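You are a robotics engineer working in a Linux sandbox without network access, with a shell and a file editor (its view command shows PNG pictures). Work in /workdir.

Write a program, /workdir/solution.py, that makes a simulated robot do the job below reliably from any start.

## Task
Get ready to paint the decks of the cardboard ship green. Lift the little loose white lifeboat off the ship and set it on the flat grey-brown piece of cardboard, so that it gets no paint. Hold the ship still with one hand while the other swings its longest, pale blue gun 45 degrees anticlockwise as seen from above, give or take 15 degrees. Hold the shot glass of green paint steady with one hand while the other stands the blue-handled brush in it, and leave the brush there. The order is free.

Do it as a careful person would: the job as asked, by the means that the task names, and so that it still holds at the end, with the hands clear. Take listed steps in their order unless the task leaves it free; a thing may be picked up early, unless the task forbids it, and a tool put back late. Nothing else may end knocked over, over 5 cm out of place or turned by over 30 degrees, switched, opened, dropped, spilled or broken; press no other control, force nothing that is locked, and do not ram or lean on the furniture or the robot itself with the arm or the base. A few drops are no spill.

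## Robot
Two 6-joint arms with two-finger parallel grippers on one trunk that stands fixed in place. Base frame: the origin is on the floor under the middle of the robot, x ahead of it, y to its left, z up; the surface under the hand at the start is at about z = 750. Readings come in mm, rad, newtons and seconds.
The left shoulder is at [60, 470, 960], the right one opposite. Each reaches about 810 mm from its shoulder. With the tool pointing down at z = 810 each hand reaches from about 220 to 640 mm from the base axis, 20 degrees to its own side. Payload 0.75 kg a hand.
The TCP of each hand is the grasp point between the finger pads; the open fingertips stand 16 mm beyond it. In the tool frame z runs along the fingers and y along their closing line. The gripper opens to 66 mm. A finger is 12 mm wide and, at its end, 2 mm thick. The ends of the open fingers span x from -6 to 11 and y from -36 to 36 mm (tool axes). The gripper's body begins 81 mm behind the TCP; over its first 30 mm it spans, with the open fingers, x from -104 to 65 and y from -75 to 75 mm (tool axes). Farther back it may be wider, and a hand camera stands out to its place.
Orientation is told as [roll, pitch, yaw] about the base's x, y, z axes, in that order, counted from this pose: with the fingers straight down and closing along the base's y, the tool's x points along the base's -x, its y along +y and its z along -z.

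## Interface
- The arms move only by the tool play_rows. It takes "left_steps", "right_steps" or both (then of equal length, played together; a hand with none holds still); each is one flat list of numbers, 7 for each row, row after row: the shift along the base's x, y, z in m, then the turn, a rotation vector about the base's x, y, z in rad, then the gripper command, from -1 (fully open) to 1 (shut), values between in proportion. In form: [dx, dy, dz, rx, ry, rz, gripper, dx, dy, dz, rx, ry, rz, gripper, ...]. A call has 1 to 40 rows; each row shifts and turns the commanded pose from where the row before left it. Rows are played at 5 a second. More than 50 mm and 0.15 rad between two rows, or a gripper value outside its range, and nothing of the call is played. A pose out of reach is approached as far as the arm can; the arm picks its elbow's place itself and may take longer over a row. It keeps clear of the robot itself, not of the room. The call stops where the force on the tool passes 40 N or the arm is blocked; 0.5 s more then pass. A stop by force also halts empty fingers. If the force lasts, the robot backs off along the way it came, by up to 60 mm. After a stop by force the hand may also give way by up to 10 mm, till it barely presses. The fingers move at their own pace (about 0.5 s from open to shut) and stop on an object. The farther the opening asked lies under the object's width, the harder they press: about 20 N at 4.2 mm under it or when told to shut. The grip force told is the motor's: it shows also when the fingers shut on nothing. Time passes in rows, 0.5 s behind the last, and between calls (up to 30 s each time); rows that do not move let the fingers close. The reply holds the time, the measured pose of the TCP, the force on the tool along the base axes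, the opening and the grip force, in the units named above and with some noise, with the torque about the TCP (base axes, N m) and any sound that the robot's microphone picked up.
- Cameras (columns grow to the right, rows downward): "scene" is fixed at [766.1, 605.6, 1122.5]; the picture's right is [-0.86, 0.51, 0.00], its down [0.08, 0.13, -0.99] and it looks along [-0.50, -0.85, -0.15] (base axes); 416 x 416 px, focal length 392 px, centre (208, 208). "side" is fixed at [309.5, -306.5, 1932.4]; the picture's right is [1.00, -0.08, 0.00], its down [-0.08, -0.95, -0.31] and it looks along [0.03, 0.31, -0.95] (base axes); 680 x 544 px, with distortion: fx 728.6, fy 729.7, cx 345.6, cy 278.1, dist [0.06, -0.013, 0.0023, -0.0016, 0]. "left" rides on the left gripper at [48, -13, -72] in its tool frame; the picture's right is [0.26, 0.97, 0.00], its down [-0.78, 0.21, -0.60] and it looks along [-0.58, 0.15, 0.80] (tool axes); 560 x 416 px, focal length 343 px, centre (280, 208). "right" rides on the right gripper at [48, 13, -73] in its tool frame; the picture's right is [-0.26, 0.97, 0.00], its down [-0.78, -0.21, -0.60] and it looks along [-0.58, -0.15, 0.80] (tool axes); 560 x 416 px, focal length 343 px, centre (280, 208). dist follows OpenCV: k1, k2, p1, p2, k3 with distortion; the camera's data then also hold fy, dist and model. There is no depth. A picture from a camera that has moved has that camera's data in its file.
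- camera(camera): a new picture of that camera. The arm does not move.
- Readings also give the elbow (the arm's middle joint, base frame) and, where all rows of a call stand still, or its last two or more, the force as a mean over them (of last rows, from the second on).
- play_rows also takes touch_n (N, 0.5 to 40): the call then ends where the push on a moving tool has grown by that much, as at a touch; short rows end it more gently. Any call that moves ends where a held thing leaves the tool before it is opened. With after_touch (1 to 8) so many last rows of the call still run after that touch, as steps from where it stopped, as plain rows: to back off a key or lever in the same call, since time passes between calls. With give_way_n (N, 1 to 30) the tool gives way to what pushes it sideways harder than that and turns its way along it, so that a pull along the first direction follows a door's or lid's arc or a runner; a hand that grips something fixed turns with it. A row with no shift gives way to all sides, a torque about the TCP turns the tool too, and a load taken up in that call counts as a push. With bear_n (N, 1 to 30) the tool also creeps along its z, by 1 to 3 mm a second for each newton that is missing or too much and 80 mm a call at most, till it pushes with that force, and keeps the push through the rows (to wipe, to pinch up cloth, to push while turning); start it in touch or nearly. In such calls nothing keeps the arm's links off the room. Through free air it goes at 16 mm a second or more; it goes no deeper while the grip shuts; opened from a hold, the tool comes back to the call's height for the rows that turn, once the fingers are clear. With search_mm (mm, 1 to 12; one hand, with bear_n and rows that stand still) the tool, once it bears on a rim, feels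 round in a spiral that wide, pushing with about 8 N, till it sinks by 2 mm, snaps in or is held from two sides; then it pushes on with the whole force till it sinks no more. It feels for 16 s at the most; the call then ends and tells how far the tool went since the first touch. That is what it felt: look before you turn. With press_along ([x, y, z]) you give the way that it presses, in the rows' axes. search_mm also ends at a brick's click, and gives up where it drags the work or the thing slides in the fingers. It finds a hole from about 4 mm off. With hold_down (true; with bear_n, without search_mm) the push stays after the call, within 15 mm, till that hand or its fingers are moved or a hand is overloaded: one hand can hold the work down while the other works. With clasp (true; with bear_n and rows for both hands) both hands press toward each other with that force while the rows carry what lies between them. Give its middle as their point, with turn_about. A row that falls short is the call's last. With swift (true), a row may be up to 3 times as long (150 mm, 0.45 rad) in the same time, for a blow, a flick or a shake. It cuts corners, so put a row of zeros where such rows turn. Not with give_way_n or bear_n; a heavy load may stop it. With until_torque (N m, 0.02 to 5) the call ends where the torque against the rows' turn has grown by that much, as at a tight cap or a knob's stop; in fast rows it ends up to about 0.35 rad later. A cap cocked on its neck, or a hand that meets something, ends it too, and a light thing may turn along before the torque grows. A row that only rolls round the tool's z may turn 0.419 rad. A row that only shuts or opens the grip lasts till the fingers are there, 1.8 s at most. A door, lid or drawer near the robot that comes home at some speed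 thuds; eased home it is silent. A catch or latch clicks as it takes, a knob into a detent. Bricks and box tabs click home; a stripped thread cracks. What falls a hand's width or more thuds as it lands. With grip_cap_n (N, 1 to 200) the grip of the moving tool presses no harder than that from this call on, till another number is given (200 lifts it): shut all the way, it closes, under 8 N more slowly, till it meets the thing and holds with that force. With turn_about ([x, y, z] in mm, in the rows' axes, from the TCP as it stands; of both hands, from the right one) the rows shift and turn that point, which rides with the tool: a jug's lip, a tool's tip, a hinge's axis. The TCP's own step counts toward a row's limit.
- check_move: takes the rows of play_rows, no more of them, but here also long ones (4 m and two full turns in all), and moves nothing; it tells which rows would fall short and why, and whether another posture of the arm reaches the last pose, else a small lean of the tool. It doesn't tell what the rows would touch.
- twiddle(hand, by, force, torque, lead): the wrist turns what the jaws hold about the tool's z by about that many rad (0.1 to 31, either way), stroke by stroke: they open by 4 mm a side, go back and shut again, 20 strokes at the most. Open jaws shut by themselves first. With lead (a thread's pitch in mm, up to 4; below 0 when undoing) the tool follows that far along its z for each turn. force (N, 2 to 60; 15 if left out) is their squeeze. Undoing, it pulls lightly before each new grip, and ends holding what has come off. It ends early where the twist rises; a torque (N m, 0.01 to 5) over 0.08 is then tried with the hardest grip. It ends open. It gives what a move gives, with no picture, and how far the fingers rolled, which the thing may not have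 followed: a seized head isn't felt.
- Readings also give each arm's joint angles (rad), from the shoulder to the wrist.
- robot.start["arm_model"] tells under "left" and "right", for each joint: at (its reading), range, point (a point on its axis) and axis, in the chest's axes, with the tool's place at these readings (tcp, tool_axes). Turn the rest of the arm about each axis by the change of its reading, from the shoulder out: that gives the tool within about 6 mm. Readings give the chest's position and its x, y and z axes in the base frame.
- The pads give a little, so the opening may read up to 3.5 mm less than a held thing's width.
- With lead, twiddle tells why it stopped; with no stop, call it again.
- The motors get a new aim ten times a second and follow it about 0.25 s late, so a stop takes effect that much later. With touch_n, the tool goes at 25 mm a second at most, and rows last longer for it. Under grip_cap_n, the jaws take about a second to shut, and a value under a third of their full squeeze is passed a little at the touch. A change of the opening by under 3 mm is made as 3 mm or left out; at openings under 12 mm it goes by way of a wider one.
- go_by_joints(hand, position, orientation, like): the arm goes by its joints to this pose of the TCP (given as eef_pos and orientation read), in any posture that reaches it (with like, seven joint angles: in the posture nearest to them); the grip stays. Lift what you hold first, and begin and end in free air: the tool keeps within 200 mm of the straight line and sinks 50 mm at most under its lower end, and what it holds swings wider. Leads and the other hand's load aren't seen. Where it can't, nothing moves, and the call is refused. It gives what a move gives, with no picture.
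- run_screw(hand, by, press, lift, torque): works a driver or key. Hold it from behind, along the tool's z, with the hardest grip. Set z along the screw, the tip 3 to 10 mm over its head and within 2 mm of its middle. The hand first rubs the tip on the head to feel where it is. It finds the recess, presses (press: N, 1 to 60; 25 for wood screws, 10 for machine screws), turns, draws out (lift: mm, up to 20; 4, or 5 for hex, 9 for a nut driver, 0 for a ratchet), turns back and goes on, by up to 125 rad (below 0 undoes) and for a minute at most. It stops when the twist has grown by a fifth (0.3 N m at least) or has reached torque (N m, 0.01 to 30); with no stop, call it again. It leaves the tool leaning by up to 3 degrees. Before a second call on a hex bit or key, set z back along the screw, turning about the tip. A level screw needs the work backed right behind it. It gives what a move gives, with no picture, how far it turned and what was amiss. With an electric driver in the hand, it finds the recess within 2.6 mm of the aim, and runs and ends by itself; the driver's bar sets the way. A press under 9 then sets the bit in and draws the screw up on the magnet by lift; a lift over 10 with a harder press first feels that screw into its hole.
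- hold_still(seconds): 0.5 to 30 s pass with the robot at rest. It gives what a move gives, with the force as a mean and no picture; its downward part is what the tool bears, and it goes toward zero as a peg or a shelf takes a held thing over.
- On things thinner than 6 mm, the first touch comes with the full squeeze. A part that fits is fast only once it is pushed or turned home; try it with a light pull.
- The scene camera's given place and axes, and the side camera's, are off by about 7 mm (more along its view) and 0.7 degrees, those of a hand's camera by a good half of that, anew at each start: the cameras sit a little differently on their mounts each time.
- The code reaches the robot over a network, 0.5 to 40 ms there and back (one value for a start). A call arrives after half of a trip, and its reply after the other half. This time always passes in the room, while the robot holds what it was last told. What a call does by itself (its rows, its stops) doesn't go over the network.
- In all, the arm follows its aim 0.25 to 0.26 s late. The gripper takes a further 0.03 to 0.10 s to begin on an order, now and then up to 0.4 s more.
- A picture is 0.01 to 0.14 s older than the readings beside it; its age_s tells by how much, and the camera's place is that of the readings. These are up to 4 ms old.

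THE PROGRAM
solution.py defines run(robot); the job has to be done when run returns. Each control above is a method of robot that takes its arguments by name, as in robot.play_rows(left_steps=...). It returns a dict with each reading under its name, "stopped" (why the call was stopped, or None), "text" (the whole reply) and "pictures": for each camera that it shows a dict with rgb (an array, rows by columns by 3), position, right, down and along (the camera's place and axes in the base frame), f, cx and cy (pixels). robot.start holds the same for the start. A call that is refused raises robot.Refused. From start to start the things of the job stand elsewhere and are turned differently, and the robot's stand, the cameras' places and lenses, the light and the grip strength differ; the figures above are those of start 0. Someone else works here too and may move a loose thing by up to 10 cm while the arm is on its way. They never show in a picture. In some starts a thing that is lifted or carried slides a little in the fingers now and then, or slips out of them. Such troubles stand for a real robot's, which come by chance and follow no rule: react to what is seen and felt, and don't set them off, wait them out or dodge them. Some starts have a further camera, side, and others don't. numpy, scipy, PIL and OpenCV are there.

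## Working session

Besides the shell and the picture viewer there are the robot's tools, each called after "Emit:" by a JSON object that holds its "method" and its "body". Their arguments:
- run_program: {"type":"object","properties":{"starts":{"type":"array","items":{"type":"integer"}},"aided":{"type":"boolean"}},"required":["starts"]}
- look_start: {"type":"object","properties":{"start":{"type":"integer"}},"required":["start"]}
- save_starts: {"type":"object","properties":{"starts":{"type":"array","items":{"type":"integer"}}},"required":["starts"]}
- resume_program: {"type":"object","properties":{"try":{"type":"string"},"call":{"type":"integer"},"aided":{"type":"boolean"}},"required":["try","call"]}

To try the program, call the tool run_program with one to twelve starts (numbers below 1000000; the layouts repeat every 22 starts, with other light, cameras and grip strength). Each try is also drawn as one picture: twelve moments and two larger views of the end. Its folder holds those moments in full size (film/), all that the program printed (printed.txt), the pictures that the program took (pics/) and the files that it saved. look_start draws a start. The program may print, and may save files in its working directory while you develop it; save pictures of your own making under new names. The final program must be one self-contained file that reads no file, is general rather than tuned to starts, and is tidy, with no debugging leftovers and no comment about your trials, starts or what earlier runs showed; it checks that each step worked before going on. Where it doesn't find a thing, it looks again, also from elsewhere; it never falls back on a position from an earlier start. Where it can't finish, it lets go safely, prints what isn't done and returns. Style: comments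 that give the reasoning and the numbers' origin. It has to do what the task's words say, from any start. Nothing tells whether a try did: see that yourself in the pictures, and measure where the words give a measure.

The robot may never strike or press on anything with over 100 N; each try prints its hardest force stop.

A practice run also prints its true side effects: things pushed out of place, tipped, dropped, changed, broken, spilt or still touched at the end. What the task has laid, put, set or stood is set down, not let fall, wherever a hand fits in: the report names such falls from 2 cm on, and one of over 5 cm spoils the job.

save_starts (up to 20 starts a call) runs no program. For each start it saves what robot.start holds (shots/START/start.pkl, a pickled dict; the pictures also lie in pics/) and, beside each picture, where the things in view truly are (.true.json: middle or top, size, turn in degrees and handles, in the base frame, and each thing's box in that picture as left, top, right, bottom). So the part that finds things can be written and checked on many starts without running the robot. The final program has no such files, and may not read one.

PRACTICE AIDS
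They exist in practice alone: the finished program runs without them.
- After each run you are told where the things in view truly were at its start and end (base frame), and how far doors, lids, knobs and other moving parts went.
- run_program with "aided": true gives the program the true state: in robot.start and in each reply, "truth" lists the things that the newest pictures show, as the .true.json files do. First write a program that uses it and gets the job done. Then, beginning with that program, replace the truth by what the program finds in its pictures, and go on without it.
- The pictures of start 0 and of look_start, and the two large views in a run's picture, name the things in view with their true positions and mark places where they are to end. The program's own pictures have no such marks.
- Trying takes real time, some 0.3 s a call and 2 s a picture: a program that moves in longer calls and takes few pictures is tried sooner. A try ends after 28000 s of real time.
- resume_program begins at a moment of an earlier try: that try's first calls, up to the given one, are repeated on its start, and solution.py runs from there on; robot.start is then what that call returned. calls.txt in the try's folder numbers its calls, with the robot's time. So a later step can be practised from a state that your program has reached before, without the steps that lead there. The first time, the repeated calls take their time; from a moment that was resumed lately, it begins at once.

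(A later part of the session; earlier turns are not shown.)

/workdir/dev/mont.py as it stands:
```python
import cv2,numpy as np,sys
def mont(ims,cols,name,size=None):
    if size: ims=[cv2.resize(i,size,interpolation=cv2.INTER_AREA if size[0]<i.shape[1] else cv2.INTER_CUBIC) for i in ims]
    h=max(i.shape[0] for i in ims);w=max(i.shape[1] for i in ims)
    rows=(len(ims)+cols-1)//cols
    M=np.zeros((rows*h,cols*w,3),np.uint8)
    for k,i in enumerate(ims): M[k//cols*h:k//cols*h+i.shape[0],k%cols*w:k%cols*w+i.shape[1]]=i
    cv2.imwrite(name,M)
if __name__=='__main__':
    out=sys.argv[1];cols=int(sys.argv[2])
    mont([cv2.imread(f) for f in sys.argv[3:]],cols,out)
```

View /workdir/view/a.png

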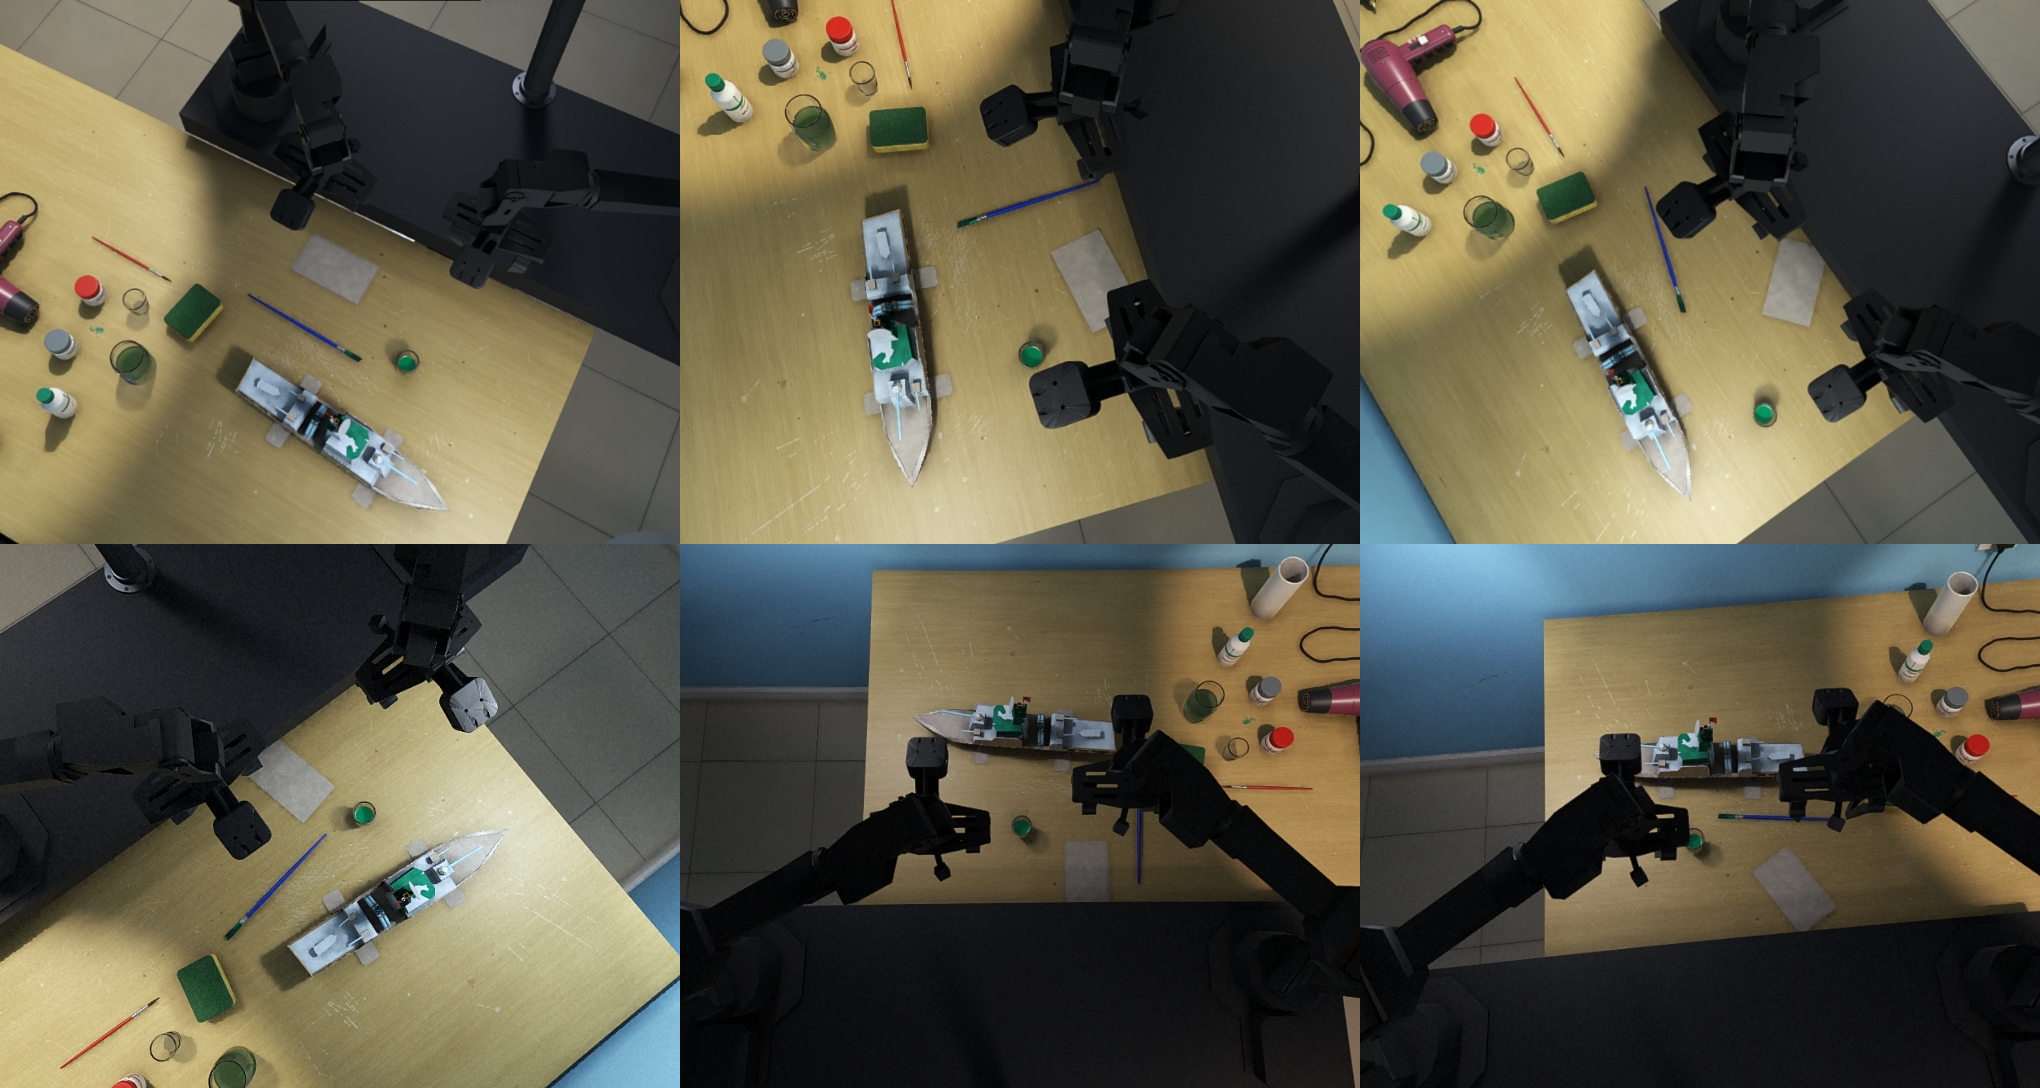

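View /workdir/view/b.png

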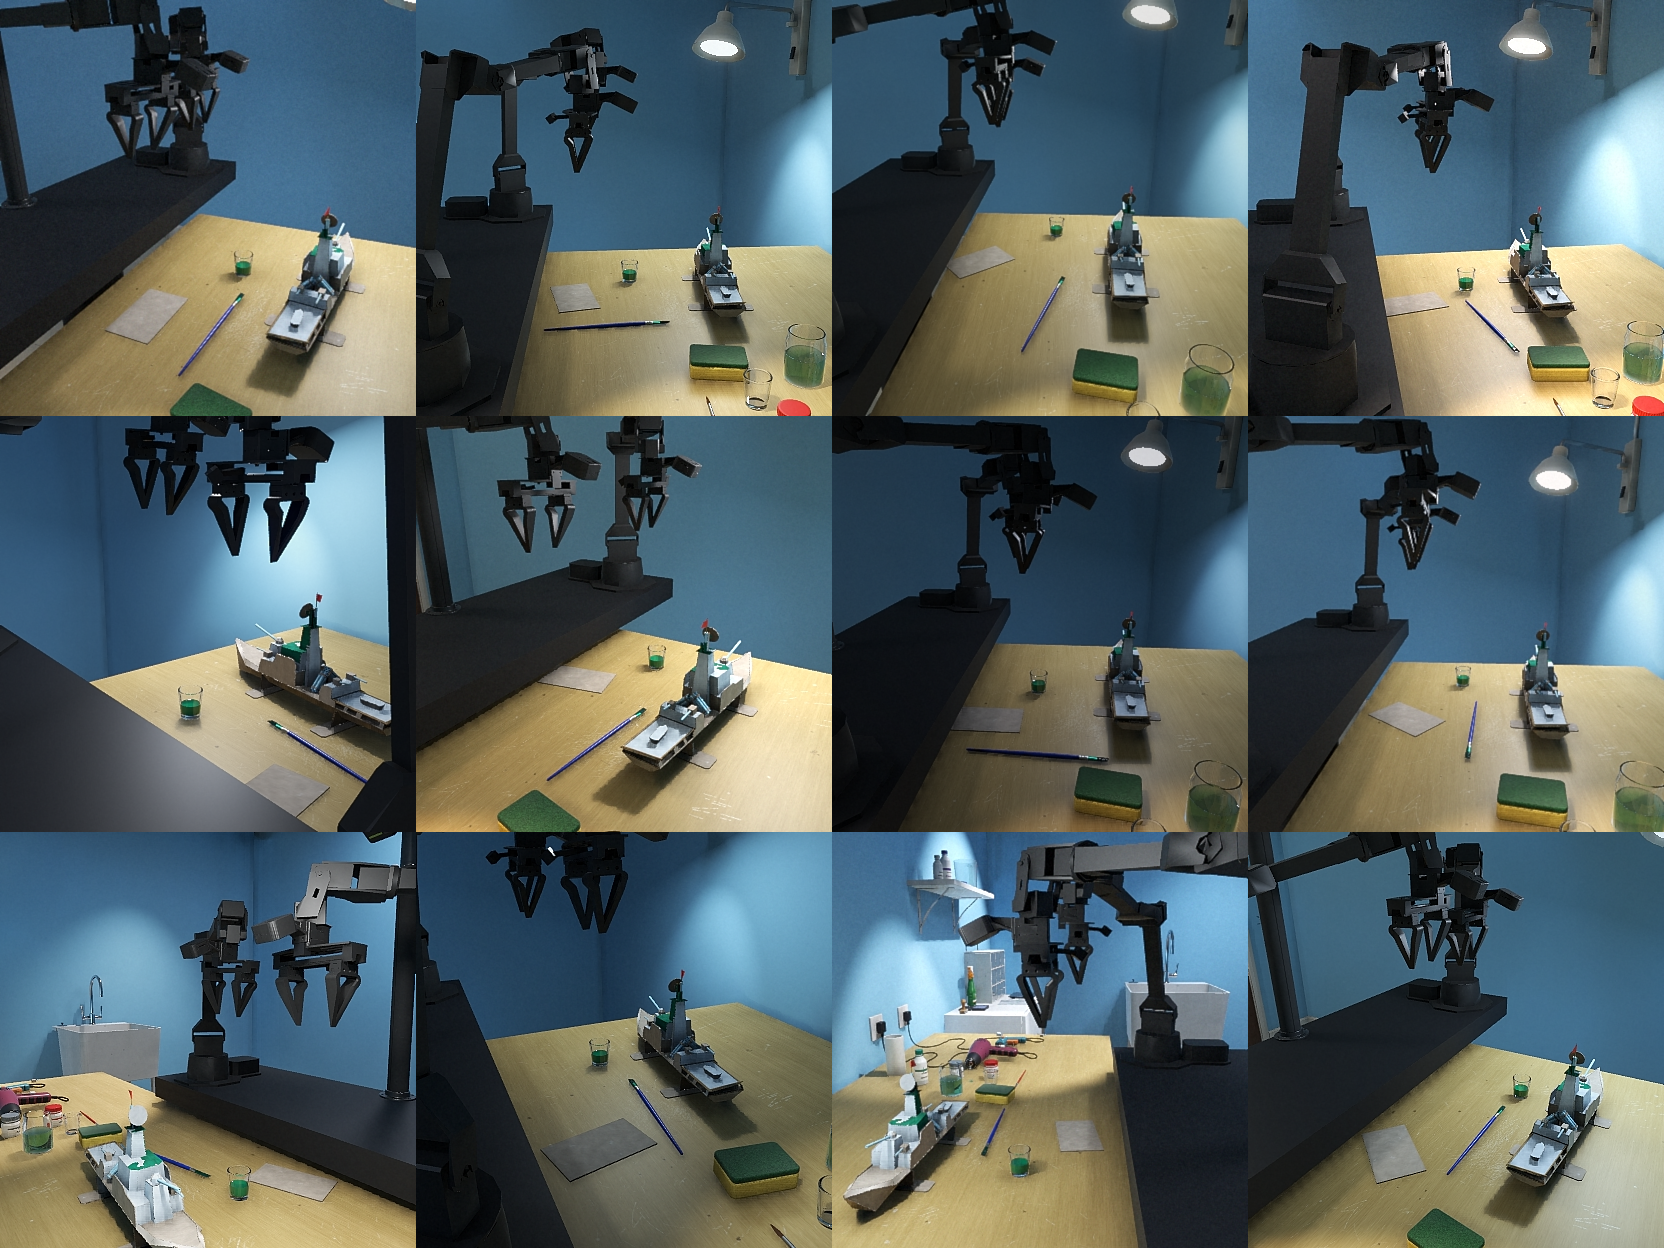

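```bash
cd /workdir; cat > solution.py <<'E'
import numpy as np, pickle, time
from scipy.spatial.transform import Rotation as Rot
R0=np.diag([-1.,1,-1])
def pose(r,h):
    return np.array(r[h+'_eef_pos']), Rot.from_euler('xyz',r[h+'_orientation']).as_matrix()@R0
def run(robot):
    print([a for a in dir(robot) if not a.startswith('_')])
    r=robot.start
    print(r.get('truth'))
    for i in range(3):
        r=robot.play_rows(right_steps=[0,0,0,0,0,0,-1]*2)
        print(r['text'],list(r.keys()),list(r['pictures'].keys()))
    for i in range(3):
        r=robot.play_rows(right_steps=[0.01,0,0,0,0,0,-1]*2)
        print(r['time'],r['right_eef_pos'],r['right_orientation'],r['right_contact_force'],r['left_eef_pos'])
    for i in range(3):
        r=robot.play_rows(right_steps=[-0.01,0,0,0,0,0,-1]*2)
        print(r['time'],r['right_eef_pos'],r['right_orientation'],r['right_contact_force'])
    for i in range(6):
        r=robot.play_rows(right_steps=[0,0,-0.002,0,0,0,-1])
        print(r['time'],r['right_eef_pos'],r['right_orientation'],r['right_contact_force'])
    for i in range(6):
        r=robot.play_rows(right_steps=[0,0,0.002,0,0,0,-1])
        print(r['time'],r['right_eef_pos'],r['right_orientation'],r['right_contact_force'])
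    r=robot.camera(camera='right')
    print(r['text'],list(r.keys()),list(r['pictures'].keys()))
    print(r.get('truth'))
    r=robot.check_move(right_steps=[0.4,0,0,0,0,0,-1])
    print(r)
    r=robot.hold_still(seconds=1)
    print(r['text'])
E
```

```text
(no output)
```

Emit:
{"method": "run_program", "body": {"starts": [4], "aided": true}}

```text
start 4: the program ran to its end; ended at 19 s after 24 calls; force stops 0; side effects: none; picture: runs/003_start4/film.png
truly, at the start (base frame, mm): lifeboat middle [520.0, -118.0, 806.0], turned -90.0 degrees; cardboard test panel middle [243.0, 2.0, 751.0], turned -168.0 degrees; cardboard ship middle [535.0, 34.0, 843.0], turned -96.0 degrees; gun turret middle [543.0, 121.0, 849.0], turned to 0.0 degrees (shut 0.0, open 70.0); shot glass of paint middle [383.0, 68.0, 775.0], turned -61.0 degrees; flat paint brush middle [387.0, -131.0, 754.0], turned -81.0 degrees; red flag middle [534.0, 12.0, 938.0], turned -96.0 degrees; sponge middle [455.0, -325.0, 766.0]
truly, at the end (base frame, mm): lifeboat middle [520.0, -118.0, 806.0], turned -90.0 degrees; cardboard test panel middle [243.0, 2.0, 751.0], turned -168.0 degrees; cardboard ship middle [535.0, 34.0, 843.0], turned -96.0 degrees; gun turret middle [543.0, 121.0, 849.0], turned to 0.0 degrees (shut 0.0, open 70.0); shot glass of paint middle [383.0, 68.0, 775.0], turned -61.0 degrees; flat paint brush middle [387.0, -131.0, 754.0], turned -81.0 degrees; red flag middle [534.0, 12.0, 938.0], turned -96.0 degrees; sponge middle [455.0, -325.0, 766.0]
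truly, parts that move: gun turret turns from 0 (shut) to 70 (open) degrees: 0 at the start, 0 to 0 on the way, 0 at the end
3.0, 753.0], [416.0, -288.0, 753.0], [406.0, -347.0, 767.0], [494.0, -362.0, 779.0]], 'top_z': 782.0}]
{'stopped': None, 'text': 'right hand would fall short: row 1 (row 1: the arm is stretched; short by 261.0 mm and 0.0 rad; no clear posture reaches the last pose from here)', 'right hand would fall short': 'row 1 (row 1: the arm is stretched; short by 261.0 mm and 0.0 rad; no clear posture reaches the last pose from here)', 'truth': [{'name': 'lifeboat', 'centre': [520.0, -118.0, 806.0], 'size': [46.0, 16.0, 10.0], 'yaw': -90.0, 'tilt': 1, 'foot_top_z': [800.0, 811.0]}, {'name': 'cardboard test panel', 'centre': [243.0, 2.0, 751.0], 'size': [150.0, 90.0, 2.0], 'yaw': -168.0, 'tilt': 0, 'foot_top_z': [750.0, 752.0]}, {'name': 'cardboard ship', 'centre': [535.0, 34.0, 843.0], 'size': [422.0, 140.0, 186.0], 'yaw': -96.0, 'tilt': 0, 'foot_top_z': [750.0, 936.0]}, {'name': 'gun turret', 'centre': [543.0, 121.0, 849.0], 'handles': [[546.0, 152.0, 854.0]], 'moves': 'turns', 'axis': [0.0, 0.0, 1.0], 'pivot': [542.0, 106.0, 842.0], 'now': 0.0, 'shut_open': [0.0, 70.0]}, {'name': 'shot glass of paint', 'centre': [383.0, 68.0, 775.0], 'size': [43.0, 42.0, 50.0], 'yaw': -61.0, 'tilt': 0, 'foot_top_z': [750.0, 800.0]}, {'name': 'flat paint brush', 'centre': [387.0, -131.0, 754.0], 'size': [253.0, 11.0, 8.0], 'yaw': -81.0, 'tilt': 0, 'foot_top_z': [749.0, 758.0]}, {'name': 'red flag', 'centre': [534.0, 12.0, 938.0], 'size': [14.0, 3.0, 43.0], 'yaw': -96.0, 'tilt': 0, 'foot_top_z': [916.0, 959.0]}, {'name': 'sponge', 'centre': [455.0, -325.0, 766.0], 'corners': [[504.0, -303.0, 753.0], [416.0, -288.0, 753.0], [406.0, -347.0, 767.0], [494.0, -362.0, 779.0]], 'top_z':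 782.0}], 'pictures': {}}
time: 18.6
left_eef_pos: [307.3, 175.9, 1077.9]
left_orientation: [0.009, 0.003, -0.002]
left_contact_force: [0.0, 0.2, -0.3]
left_mean force: [-0.64, 0.64, -0.54]
left_ft_torque: [-0.02, 0.02, -0.03]
left_finger_gap: 66.1
left_grasp_force: 0.0
left_joint angles: [0.873, 0.093, 0.0, 1.396, -0.003, 1.662, 0.869]
left_elbow: [115.8, 403.0, 1253.0]
right_eef_pos: [275.3, -92.6, 1066.8]
right_orientation: [-0.031, 0.014, 0.001]
right_contact_force: [-1.4, -4.7, -9.4]
right_mean force: [-2.16, -4.9, -9.51]
right_ft_torque: [0.38, -0.17, 0.0]
right_finger_gap: 66.1
right_grasp_force: 0.0
right_joint angles: [1.052, 0.293, 0.0, 1.155, -0.002, 1.728, 1.051]
right_elbow: [131.0, -345.2, 1229.9]
chest position: [-0.1, 0.2, 959.9]
chest axes: [[1.0, 0.0, 0.0], [0.0, 1.0, 0.0], [0.0, 0.0, 1.0]]
```

```bash
cd /workdir; ls -R runs/003_start4 | head -60; cut -c1-420 runs/003_start4/printed.txt | grep -v -E '^(left_|chest)' | head -80; head -30 runs/003_start4/calls.txt | cut -c1-200
```

```text
runs/003_start4:
calls.txt
film
film.png
pics
printed.txt
solution.py

runs/003_start4/film:
00_0s.png
01_0s.png
02_6s.png
03_6s.png
04_6s.png
05_11s.png
06_11s.png
07_16s.png
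08_16s.png
09_16s.png
10_19s.png
11_19s.png

runs/003_start4/pics:
000_left.json
000_left.png
000_right.json
000_right.png
000_scene.json
000_scene.png
000_side.json
000_side.png
025_right.json
025_right.png
['Refused', 'start']
[{'name': 'lifeboat', 'centre': [520.0, -118.0, 806.0], 'size': [46.0, 16.0, 10.0], 'yaw': -90.0, 'tilt': 1, 'foot_top_z': [800.0, 811.0]}, {'name': 'cardboard test panel', 'centre': [243.0, 2.0, 751.0], 'size': [150.0, 90.0, 2.0], 'yaw': -168.0, 'tilt': 0, 'foot_top_z': [750.0, 752.0]}, {'name': 'cardboard ship', 'centre': [535.0, 34.0, 843.0], 'size': [422.0, 140.0, 186.0], 'yaw': -96.0, 'tilt': 0, 'foot_top_z': [7
time: 0.9
right_eef_pos: [274.9, -93.1, 1075.9]
right_orientation: [-0.012, 0.005, 0.002]
right_contact_force: [-2.4, -5.2, -3.8]
right_mean force: [-2.58, -4.49, -4.02]
right_ft_torque: [0.43, -0.16, 0.0]
right_finger_gap: 66.1
right_grasp_force: 0.1
right_joint angles: [1.052, 0.278, 0.0, 1.148, -0.002, 1.73, 1.051]
right_elbow: [129.1, -348.9, 1232.0]
right joints allow a turn about the tool's z of: [1.92, -4.014]
time: 1.9
right_eef_pos: [274.9, -93.1, 1076.0]
right_orientation: [-0.012, 0.005, 0.002]
right_contact_force: [-1.7, -5.7, -3.9]
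right_mean force: [-2.55, -5.33, -4.59]
right_ft_torque: [0.4, -0.11, 0.01]
right_finger_gap: 66.1
right_grasp_force: 0.0
right_joint angles: [1.052, 0.278, 0.0, 1.148, -0.002, 1.73, 1.051]
right_elbow: [129.1, -348.9, 1232.0]
right joints allow a turn about the tool's z of: [1.92, -4.014]
time: 2.8
right_eef_pos: [274.9, -93.1, 1076.0]
right_orientation: [-0.012, 0.005, 0.002]
right_contact_force: [-3.5, -4.3, -5.2]
right_mean force: [-2.52, -4.75, -4.18]
right_ft_torque: [0.37, -0.12, -0.01]
right_finger_gap: 66.1
right_grasp_force: 0.1
right_joint angles: [1.052, 0.278, 0.0, 1.148, -0.002, 1.73, 1.051]
right_elbow: [129.1, -348.9, 1232.0]
right joints allow a turn about the tool's z of: [1.92, -4.014]
3.7 [292.2, -94.7, 1077.4] [-0.007, 0.002, 0.002] [-12.5, -17.5, -11.3] [307.5, 176.2, 1077.7]
4.7 [311.6, -94.6, 1077.5] [-0.007, 0.004, 0.002] [-13.1, -19.2, -13.2] [307.5, 176.2, 1077.7]
5.6 [331.6, -93.8, 1078.2] [-0.007, 0.004, 0.002] [-14.9, -20.0, -13.1] [307.4, 176.2, 1077.7]
6.5 [318.2, -90.7, 1065.6] [-0.033, 0.021, 0.0] [16.8, 22.2, 11.3]
7.4 [297.8, -91.5, 1066.7] [-0.033, 0.019, 0.002] [13.3, 21.3, 9.5]
8.3 [277.6, -90.7, 1067.5] [-0.033, 0.017, 0.002] [12.4, 20.5, 8.4]
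9.1 [276.7, -90.9, 1065.9] [-0.033, 0.017, 0.002] [12.8, 20.0, 10.0]
9.8 [276.6, -90.9, 1063.6] [-0.033, 0.017, 0.002] [13.8, 21.3, 9.7]
10.5 [276.6, -90.9, 1062.2] [-0.033, 0.016, 0.002] [13.3, 19.1, 9.2]
11.2 [276.5, -91.3, 1059.6] [-0.033, 0.016, 0.002] [12.8, 20.6, 9.7]
12.0 [276.3, -91.4, 1057.3] [-0.033, 0.016, 0.002] [11.2, 20.6, 9.0]
12.7 [276.3, -91.5, 1055.2] [-0.033, 0.016, 0.002] [12.1, 20.8, 8.1]
13.4 [276.2, -91.5, 1055.3] [-0.033, 0.016, 0.002] [7.2, 11.6, 0.5]
14.1 [275.4, -92.5, 1055.4] [-0.037, 0.019, 0.002] [-1.0, -1.7, -9.1]
14.9 [275.6, -92.4, 1057.3] [-0.037, 0.018, 0.002] [-1.0, -3.4, -9.8]
15.6 [275.8, -92.2, 1060.8] [-0.033, 0.016, 0.001] [-2.0, -4.7, -9.8]
16.3 [275.4, -92.7, 1063.0] [-0.033, 0.017, 0.001] [-1.3, -3.5, -9.7]
17.0 [275.4, -92.7, 1066.1] [-0.031, 0.016, 0.001] [-2.6, -5.4, -11.0]
taken ['stopped', 'text', 'taken', 'truth', 'pictures'] ['right']
[{'name': 'lifeboat', 'centre': [520.0, -118.0, 806.0], 'size': [46.0, 16.0, 10.0], 'yaw': -90.0, 'tilt': 1, 'foot_top_z': [800.0, 811.0]}, {'name': 'cardboard test panel', 'centre': [243.0, 2.0, 751.0], 'size': [150.0, 90.0, 2.0], 'yaw': -168.0, 'tilt': 0, 'foot_top_z': [750.0, 752.0]}, {'name': 'cardboard ship', 'centre': [535.0, 34.0, 843.0], 'size': [422.0, 140.0, 186.0], 'yaw': -96.0, 'tilt': 0, 'foot_top_z': [7
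{'stopped': None, 'text': 'right hand would fall short: row 1 (row 1: the arm is stretched; short by 261.0 mm and 0.0 rad; no clear posture reaches the last pose from here)', 'right hand would fall short': 'row 1 (row 1: the arm is stretched; short by 261.0 mm and 0.0 rad; no clear posture reaches the last pose from here)', 'truth': [{'name': 'lifeboat', 'centre': [520.0, -118.0, 806.0], 'size': [46.0, 16.0, 10.0], '
time: 18.6
right_eef_pos: [275.3, -92.6, 1066.8]
right_orientation: [-0.031, 0.014, 0.001]
right_contact_force: [-1.4, -4.7, -9.4]
right_mean force: [-2.16, -4.9, -9.51]
right_ft_torque: [0.38, -0.17, 0.0]
right_finger_gap: 66.1
right_grasp_force: 0.0
right_joint angles: [1.052, 0.293, 0.0, 1.155, -0.002, 1.728, 1.051]
right_elbow: [131.0, -345.2, 1229.9]
1 0.9 s play_rows
2 1.9 s play_rows
3 2.8 s play_rows
4 3.7 s play_rows
5 4.7 s play_rows
6 5.6 s play_rows
7 6.5 s play_rows
8 7.4 s play_rows
9 8.3 s play_rows
10 9.1 s play_rows
11 9.8 s play_rows
12 10.5 s play_rows
13 11.2 s play_rows
14 12.0 s play_rows
15 12.7 s play_rows
16 13.4 s play_rows
17 14.1 s play_rows
18 14.9 s play_rows
19 15.6 s play_rows
20 16.3 s play_rows
21 17.0 s play_rows
22 17.1 s camera
23 17.1 s check_move
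24 18.6 s hold_still
```

View /workdir/runs/003_start4/film.png

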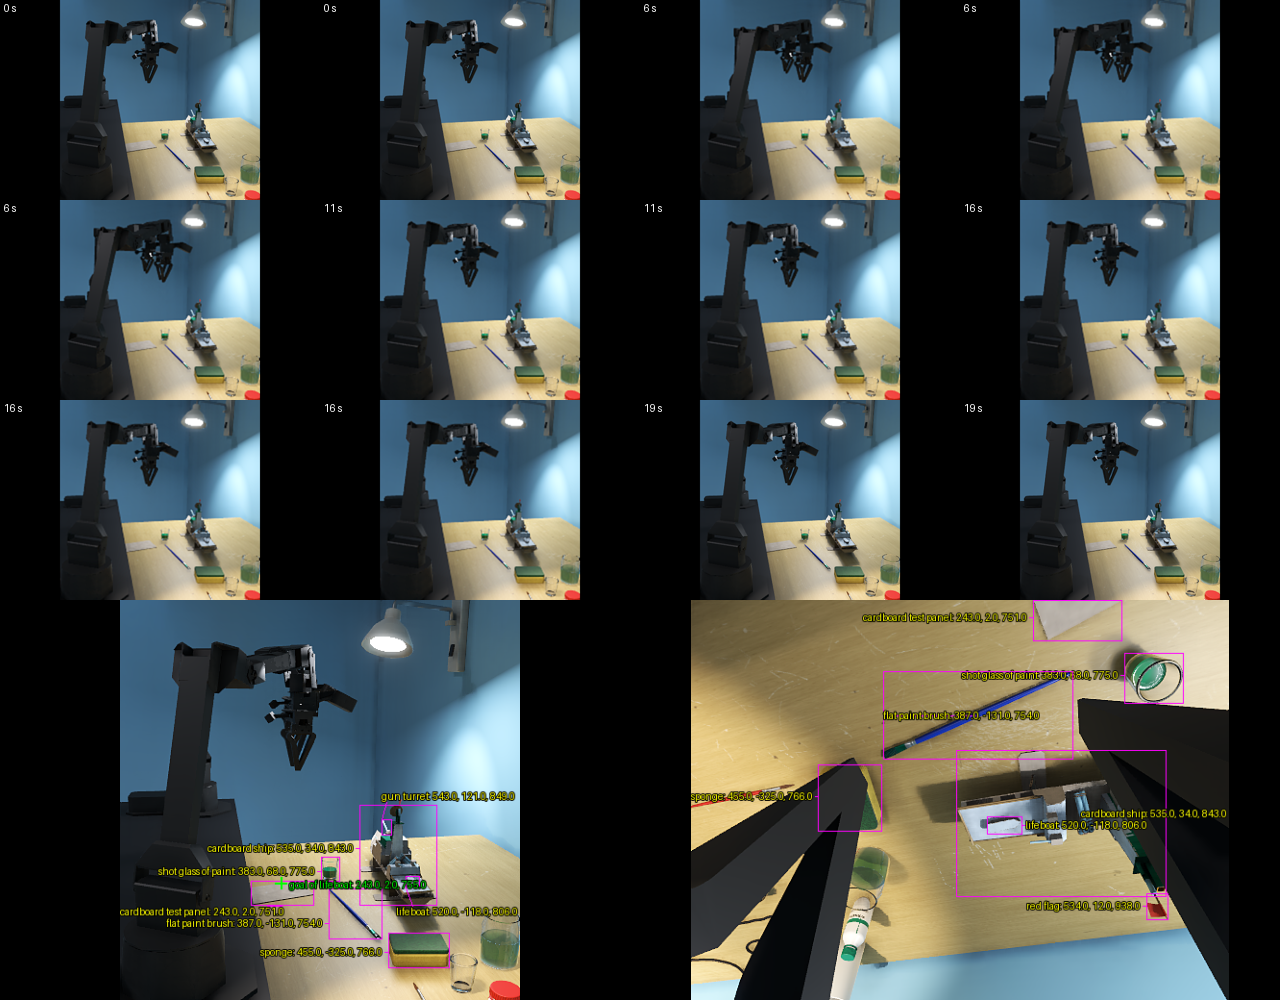

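```bash
cd /workdir; cat > dev/base0.py <<'E'
import numpy as np, pickle, time, cv2
from scipy.spatial.transform import Rotation as Rot
R0=np.diag([-1.,1,-1])
J=[0,1,3,4,5,6]
def unit(v):
    v=np.asarray(v,float); return v/np.linalg.norm(v)
def rotv(v): return cv2.Rodrigues(np.asarray(v,float))[0]
def logR(R): return Rot.from_matrix(R).as_rotvec()
def toolR(z,ydir=None,xdir=None):
    z=unit(z)
    if xdir is not None:
        x=unit(xdir-np.dot(xdir,z)*z); y=np.cross(z,x)
    else:
        y=unit(ydir-np.dot(ydir,z)*z); x=np.cross(y,z)
    return np.c_[x,y,z]
def aim(az,tilt,roll=0):
    """fingers lean by tilt from straight down toward azimuth az; camera on the near/low side; degrees"""
    return Rot.from_euler('z',az,degrees=True).as_matrix()@Rot.from_euler('y',-tilt,degrees=True).as_matrix()@Rot.from_euler('z',roll,degrees=True).as_matrix()@R0
class Kin:
    def __init__(s,start,h):
        m=start['arm_model'][h]; c=np.array(start['chest position'])
        s.at=np.array(m['at'])[J]; s.range=np.array(m['range'])[J]
        s.pt=np.array(m['point'])[J]+c; s.ax=np.array([unit(a) for a in np.array(m['axis'])[J]])
        s.p0=np.array(m['tcp'])+c; s.R0=Rot.from_matrix(np.array(m['tool_axes']).T).as_matrix()
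    def fk(s,q,full=False):
        R=np.eye(3);t=np.zeros(3);P=[];A=[]
        for i in range(6):
            P.append(R@s.pt[i]+t);A.append(R@s.ax[i])
            Ri=rotv(s.ax[i]*(q[i]-s.at[i]))
            t=t+R@(s.pt[i]-Ri@s.pt[i]);R=R@Ri
        p=R@s.p0+t
        if full:
            P=np.array(P);A=np.array(A)
            return p,R@s.R0,np.r_[np.cross(A,p-P).T,A.T],P
        return p,R@s.R0
    def ik(s,p,R,q,n=60):
        q=np.array(q,float)
        for _ in range(n):
            pp,RR,Jm,_p=s.fk(q,True)
            e=np.r_[p-pp,200*logR(R@RR.T)]
            if np.linalg.norm(e)<0.02: return q
            Jm[3:]*=200
            d=np.linalg.solve(Jm.T@Jm+np.eye(6)*(4+0.01*e@e),Jm.T@e)
            q=np.clip(q+d*min(1,0.4/np.abs(d).max()),s.range[:,0]+.02,s.range[:,1]-.02)
        return None
class Arm:
    def __init__(s,robot,h,log):
        s.robot=robot;s.h=h;s.kin=Kin(robot.start,h) ;s.grip=-1;s.log=log
        s.read(robot.start); s.cp=s.p.copy();s.cR=s.R.copy()
    def read(s,r):
        h=s.h
        s.p=np.array(r[h+'_eef_pos']);s.R=Rot.from_euler('xyz',r[h+'_orientation']).as_matrix()@R0
        s.q=np.array(r[h+'_joint angles'])[J];s.F=np.array(r[h+'_contact_force']);s.gap=r[h+'_finger_gap'];s.r=r
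    def play(s,poses,**kw):
        for i in range(0,len(poses),40):
            rows=[]
            for p,R in poses[i:i+40]:
                rows+=list((p-s.cp)/1000)+list(logR(R@s.cR.T))+[s.grip]
                s.cp,s.cR=p,R
            r=s.robot.play_rows(**{s.h+'_steps':[float(v) for v in rows]},**kw)
            s.read(r)
            s.log.append(dict(kind='move',h=s.h,cp=s.cp,cR=s.cR,p=s.p,R=s.R,q=s.q,F=s.F,T=r[s.h+'_ft_torque'],t=r['time'],stop=r['stopped']))
            if r['stopped']:
                print('STOP',s.h,r['stopped'],s.p,s.F); s.cp=s.p.copy();s.cR=s.R.copy(); return r
        return r
    def line(s,p,R=None,step=25,turn=0.1,rest=0,**kw):
        R=s.cR if R is None else R; p=np.array(p,float)
        w=logR(R@s.cR.T); n=max(1,int(np.ceil(max(np.linalg.norm(p-s.cp)/step,np.linalg.norm(w)/turn))))
        return s.play([(s.cp+(p-s.cp)*k/n,rotv(w*k/n)@s.cR) for k in range(1,n+1)]+[(p,R)]*rest,**kw)
    def snap(s,tag='',cam=None):
        r=s.robot.camera(camera=cam or s.h); pic=r['pictures'][cam or s.h]
        s.log.append(dict(kind='pic',h=s.h,cam=cam or s.h,tag=tag,pic=pic,p=s.p,R=s.R,q=s.q,F=s.F,gap=s.gap,truth=r.get('truth')))
        return pic
    def fingers(s,g,n=3,**kw):
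        s.grip=g; return s.play([(s.cp,s.cR)]*n,**kw)
def things(r): return {t['name']:t for t in r['truth']}
E
cat > dev/e1.py <<'E'
def run(robot):
    log=[]
    L=Arm(robot,'left',log);Rr=Arm(robot,'right',log)
    T=things(robot.start)
    boat=np.array(T['lifeboat']['centre']);piv=np.array(T['gun turret']['pivot'])
    def view(a,target,az,tilt,roll,d,tag):
        R=aim(az,tilt,roll)
        p=np.array(target)-R@np.array([-0.25*d,0,d])
        q=a.kin.ik(p,R,a.q)
        if q is None: print('no ik',tag,p); return
        a.line(p,R,rest=1); a.snap(tag); print(tag,p.round(),a.p,a.q.round(2),a.F)
    try:
        L.line([300,400,1080],aim(0,0))
        Rr.line([330,-250,1080],aim(30,0))
        view(Rr,boat,45,10,0,200,'a')
        view(Rr,boat,45,20,20,130,'b')
        view(Rr,boat,80,25,0,100,'c')
        view(Rr,boat,84,25,0,50,'d')
        view(Rr,boat+[5,50,10],84,45,0,100,'e')
        view(Rr,boat+[5,50,10],45,45,0,120,'f')
        view(Rr,boat+[5,50,10],10,45,0,120,'g')
        view(Rr,boat+[5,100,30],10,40,0,160,'h')
        view(Rr,boat+[5,100,30],30,25,0,200,'i')
        Rr.line([330,-300,1080],aim(30,0))
        view(L,piv,-45,15,0,220,'j')
        view(L,piv,-45,30,0,150,'k')
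        view(L,piv,-10,35,0,120,'l')
        view(L,piv+[0,20,0],-10,45,0,80,'m')
        view(L,piv+[0,20,0],-50,40,0,80,'n')
        view(L,piv+[0,20,0],-90,30,0,90,'o')
        view(L,piv+[0,-50,20],-45,40,0,170,'p')
    finally:
        pickle.dump(dict(log=log,start=robot.start),open('log.pkl','wb'))
E
cat dev/base0.py dev/e1.py > solution.py
```

```text
(no output)
```

Emit:
{"method": "run_program", "body": {"starts": [4], "aided": true}}

```text
start 4: the program ran to its end; ended at 37 s after 35 calls; force stops 0; side effects: none; picture: runs/004_start4/film.png
truly, at the start (base frame, mm): lifeboat middle [520.0, -118.0, 806.0], turned -90.0 degrees; cardboard test panel middle [243.0, 2.0, 751.0], turned -168.0 degrees; cardboard ship middle [535.0, 34.0, 843.0], turned -96.0 degrees; gun turret middle [543.0, 121.0, 849.0], turned to 0.0 degrees (shut 0.0, open 70.0); shot glass of paint middle [383.0, 68.0, 775.0], turned -61.0 degrees; flat paint brush middle [387.0, -131.0, 754.0], turned -81.0 degrees; red flag middle [534.0, 12.0, 938.0], turned -96.0 degrees; sponge middle [455.0, -325.0, 766.0]
truly, at the end (base frame, mm): lifeboat middle [520.0, -118.0, 806.0], turned -90.0 degrees; cardboard test panel middle [243.0, 2.0, 751.0], turned -168.0 degrees; cardboard ship middle [535.0, 34.0, 843.0], turned -96.0 degrees; gun turret middle [543.0, 121.0, 849.0], turned to 0.0 degrees (shut 0.0, open 70.0); shot glass of paint middle [383.0, 68.0, 775.0], turned -61.0 degrees; flat paint brush middle [387.0, -131.0, 754.0], turned -81.0 degrees; red flag middle [534.0, 12.0, 938.0], turned -96.0 degrees; sponge middle [455.0, -325.0, 766.0]; empty shot glass middle [490.0, -425.0, 775.0], turned -90.0 degrees; red paint pot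 cap middle [510.0, -515.0, 798.0], turned -90.0 degrees; round paint brush middle [415.0, -496.0, 753.0], turned 88.0 degrees; rinse jar middle [590.0, -360.0, 792.0], turned -90.0 degrees; red paint pot middle [510.0, -515.0, 775.0], turned -90.0 degrees; green paint bottle cap middle [710.0, -435.0, 850.0], turned -90.0 degrees
truly, parts that move: gun turret turns from 0 (shut) to 70 (open) degrees: 0 at the start, 0 to 0 on the way, 0 at the end; lamp arm turns from 0 (shut) to 35 (open) degrees: 0 at the start, 0 to 0 on the way, 0 at the end
a [ 461. -177.  994.] [ 457.6 -178.   994.7] [ 0.61  0.37  1.28  0.05  1.34 -0.19] [-15.8  -9.5  -4.3]
b [ 476. -178.  918.] [ 474.9 -178.2  918.4] [ 0.58  0.37  1.57  0.11  0.88 -0.62] [5.8 4.2 4.9]
c [ 509. -182.  886.] [ 503.9 -184.   887.2] [ 0.44  0.54  1.44  0.45  0.98 -1.18] [-18.7  -7.9  -0.2]
d [ 517. -150.  846.] [ 512.7 -155.3  847.6] [ 0.48  0.68  1.33  0.46  0.97 -1.23] [-18.5  -9.6   1.8]
e [ 516. -156.  869.] [ 511.1 -158.6  853.1] [ 0.37  0.65  1.5   0.96  0.9  -1.69] [19.4  8.1 -7.2]
f [ 450. -143.  880.] [ 447.7 -147.   870.2] [ 0.64  0.33  2.01  1.22  0.13 -1.32] [14.6  8.3 -8.1]
g [421. -86. 880.] [ 443.9 -140.1  869.9] [ 0.7   0.33  2.02  0.84  0.05 -0.85] [ 8.5  5.7 -6.7]
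h [394. -41. 933.] [416.7 -98.8 915.2] [ 0.81  0.27  1.87 -0.06  0.33  0.16] [  0.2  -3.5 -10. ]
i [413. -83. 996.] [ 434.9 -136.   997.8] [ 0.58  0.26  1.52  0.43  1.03 -0.57] [-15.5  -8.6  -5. ]
j [ 464.  184. 1040.] [ 462.9  187.4 1040.3] [ 0.58  0.3   1.26  0.07  1.34 -0.2 ] [-14.9   9.8  -4.8]
k [466. 182. 953.] [465.4 181.8 940.3] [ 0.57  0.25  1.73  0.2   0.7  -0.34] [15.6 -9.8 -0.6]
l [450. 122. 923.] [447.1 125.2 923.7] [ 0.87  0.34  1.7  -0.59  0.7   1.07] [-8.9 12.5  0.3]
m [472. 138. 884.] [471.6 138.  888.6] [ 0.84  0.4   1.83 -1.12  0.5   1.57] [ 0.  -1.8  7. ]
n [499. 177. 890.] [493.  180.6 881. ] [ 0.49  0.37  1.85  0.75  0.39 -1.01] [-7.8  2.3 -3.2]
o [542. 190. 909.] [538.8 192.3 909.4] [ 0.35  0.64  1.21  0.55  1.18 -1.4 ] [-19.9   5.2  -1.4]
p [442. 156. 965.] [441.6 158.2 951.9] [ 0.64  0.15  1.9   0.25  0.44 -0.34] [ 13.2 -10.8  -2.1]
```

```bash
cd /workdir; ls runs/004_start4 runs/004_start4/pics | head -70 | tr '\n' ' '; cat > dev/show.py <<'E'
import pickle,sys,cv2,numpy as np,glob
sys.path.insert(0,'dev')
from mont import mont
def load(run):
    return pickle.load(open(glob.glob(f'runs/{run}*/log.pkl')[0],'rb'))
if __name__=='__main__':
    d=load(sys.argv[1]); pics=[e for e in d['log'] if e['kind']=='pic']
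    sel=sys.argv[4:] 
    if sel and sel[0].isdigit(): pics=[pics[int(i)] for i in sel]
    elif sel: pics=[e for e in pics if any(e['tag'].startswith(s) for s in sel)]
    ims=[]
    for e in pics:
        im=e['pic']['rgb'][:,:,::-1].copy()
        sc=float(sys.argv[3])
        if sc!=1: im=cv2.resize(im,None,fx=sc,fy=sc,interpolation=cv2.INTER_CUBIC if sc>1 else cv2.INTER_AREA)
        cv2.putText(im,e['tag'],(5,18),0,0.6,(255,0,255),2); ims.append(im)
    mont(ims,int(sys.argv[2]),'view/a.png')
E
python3 dev/show.py 004 3 1 a b c d e f g h i; cp view/a.png view/b.png; python3 dev/show.py 004 3 1 j k l m n o p
```

```text
runs/004_start4: calls.txt film film.png log.pkl pics printed.txt solution.py  runs/004_start4/pics: 000_left.json 000_left.png 000_right.json 000_right.png 000_scene.json 000_scene.png 000_side.json 000_side.png 005_right.json 005_right.png 007_right.json 007_right.png 009_right.json 009_right.png 011_right.json 011_right.png 014_right.json 014_right.png 016_right.json 016_right.png 018_right.json 018_right.png 020_right.json 020_right.png 023_right.json 023_right.png 027_left.json 027_left.png 029_left.json 029_left.png 031_left.json 031_left.png 033_left.json 033_left.png 036_left.json 036_left.png 038_left.json 038_left.png 040_left.json 040_left.png 
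```

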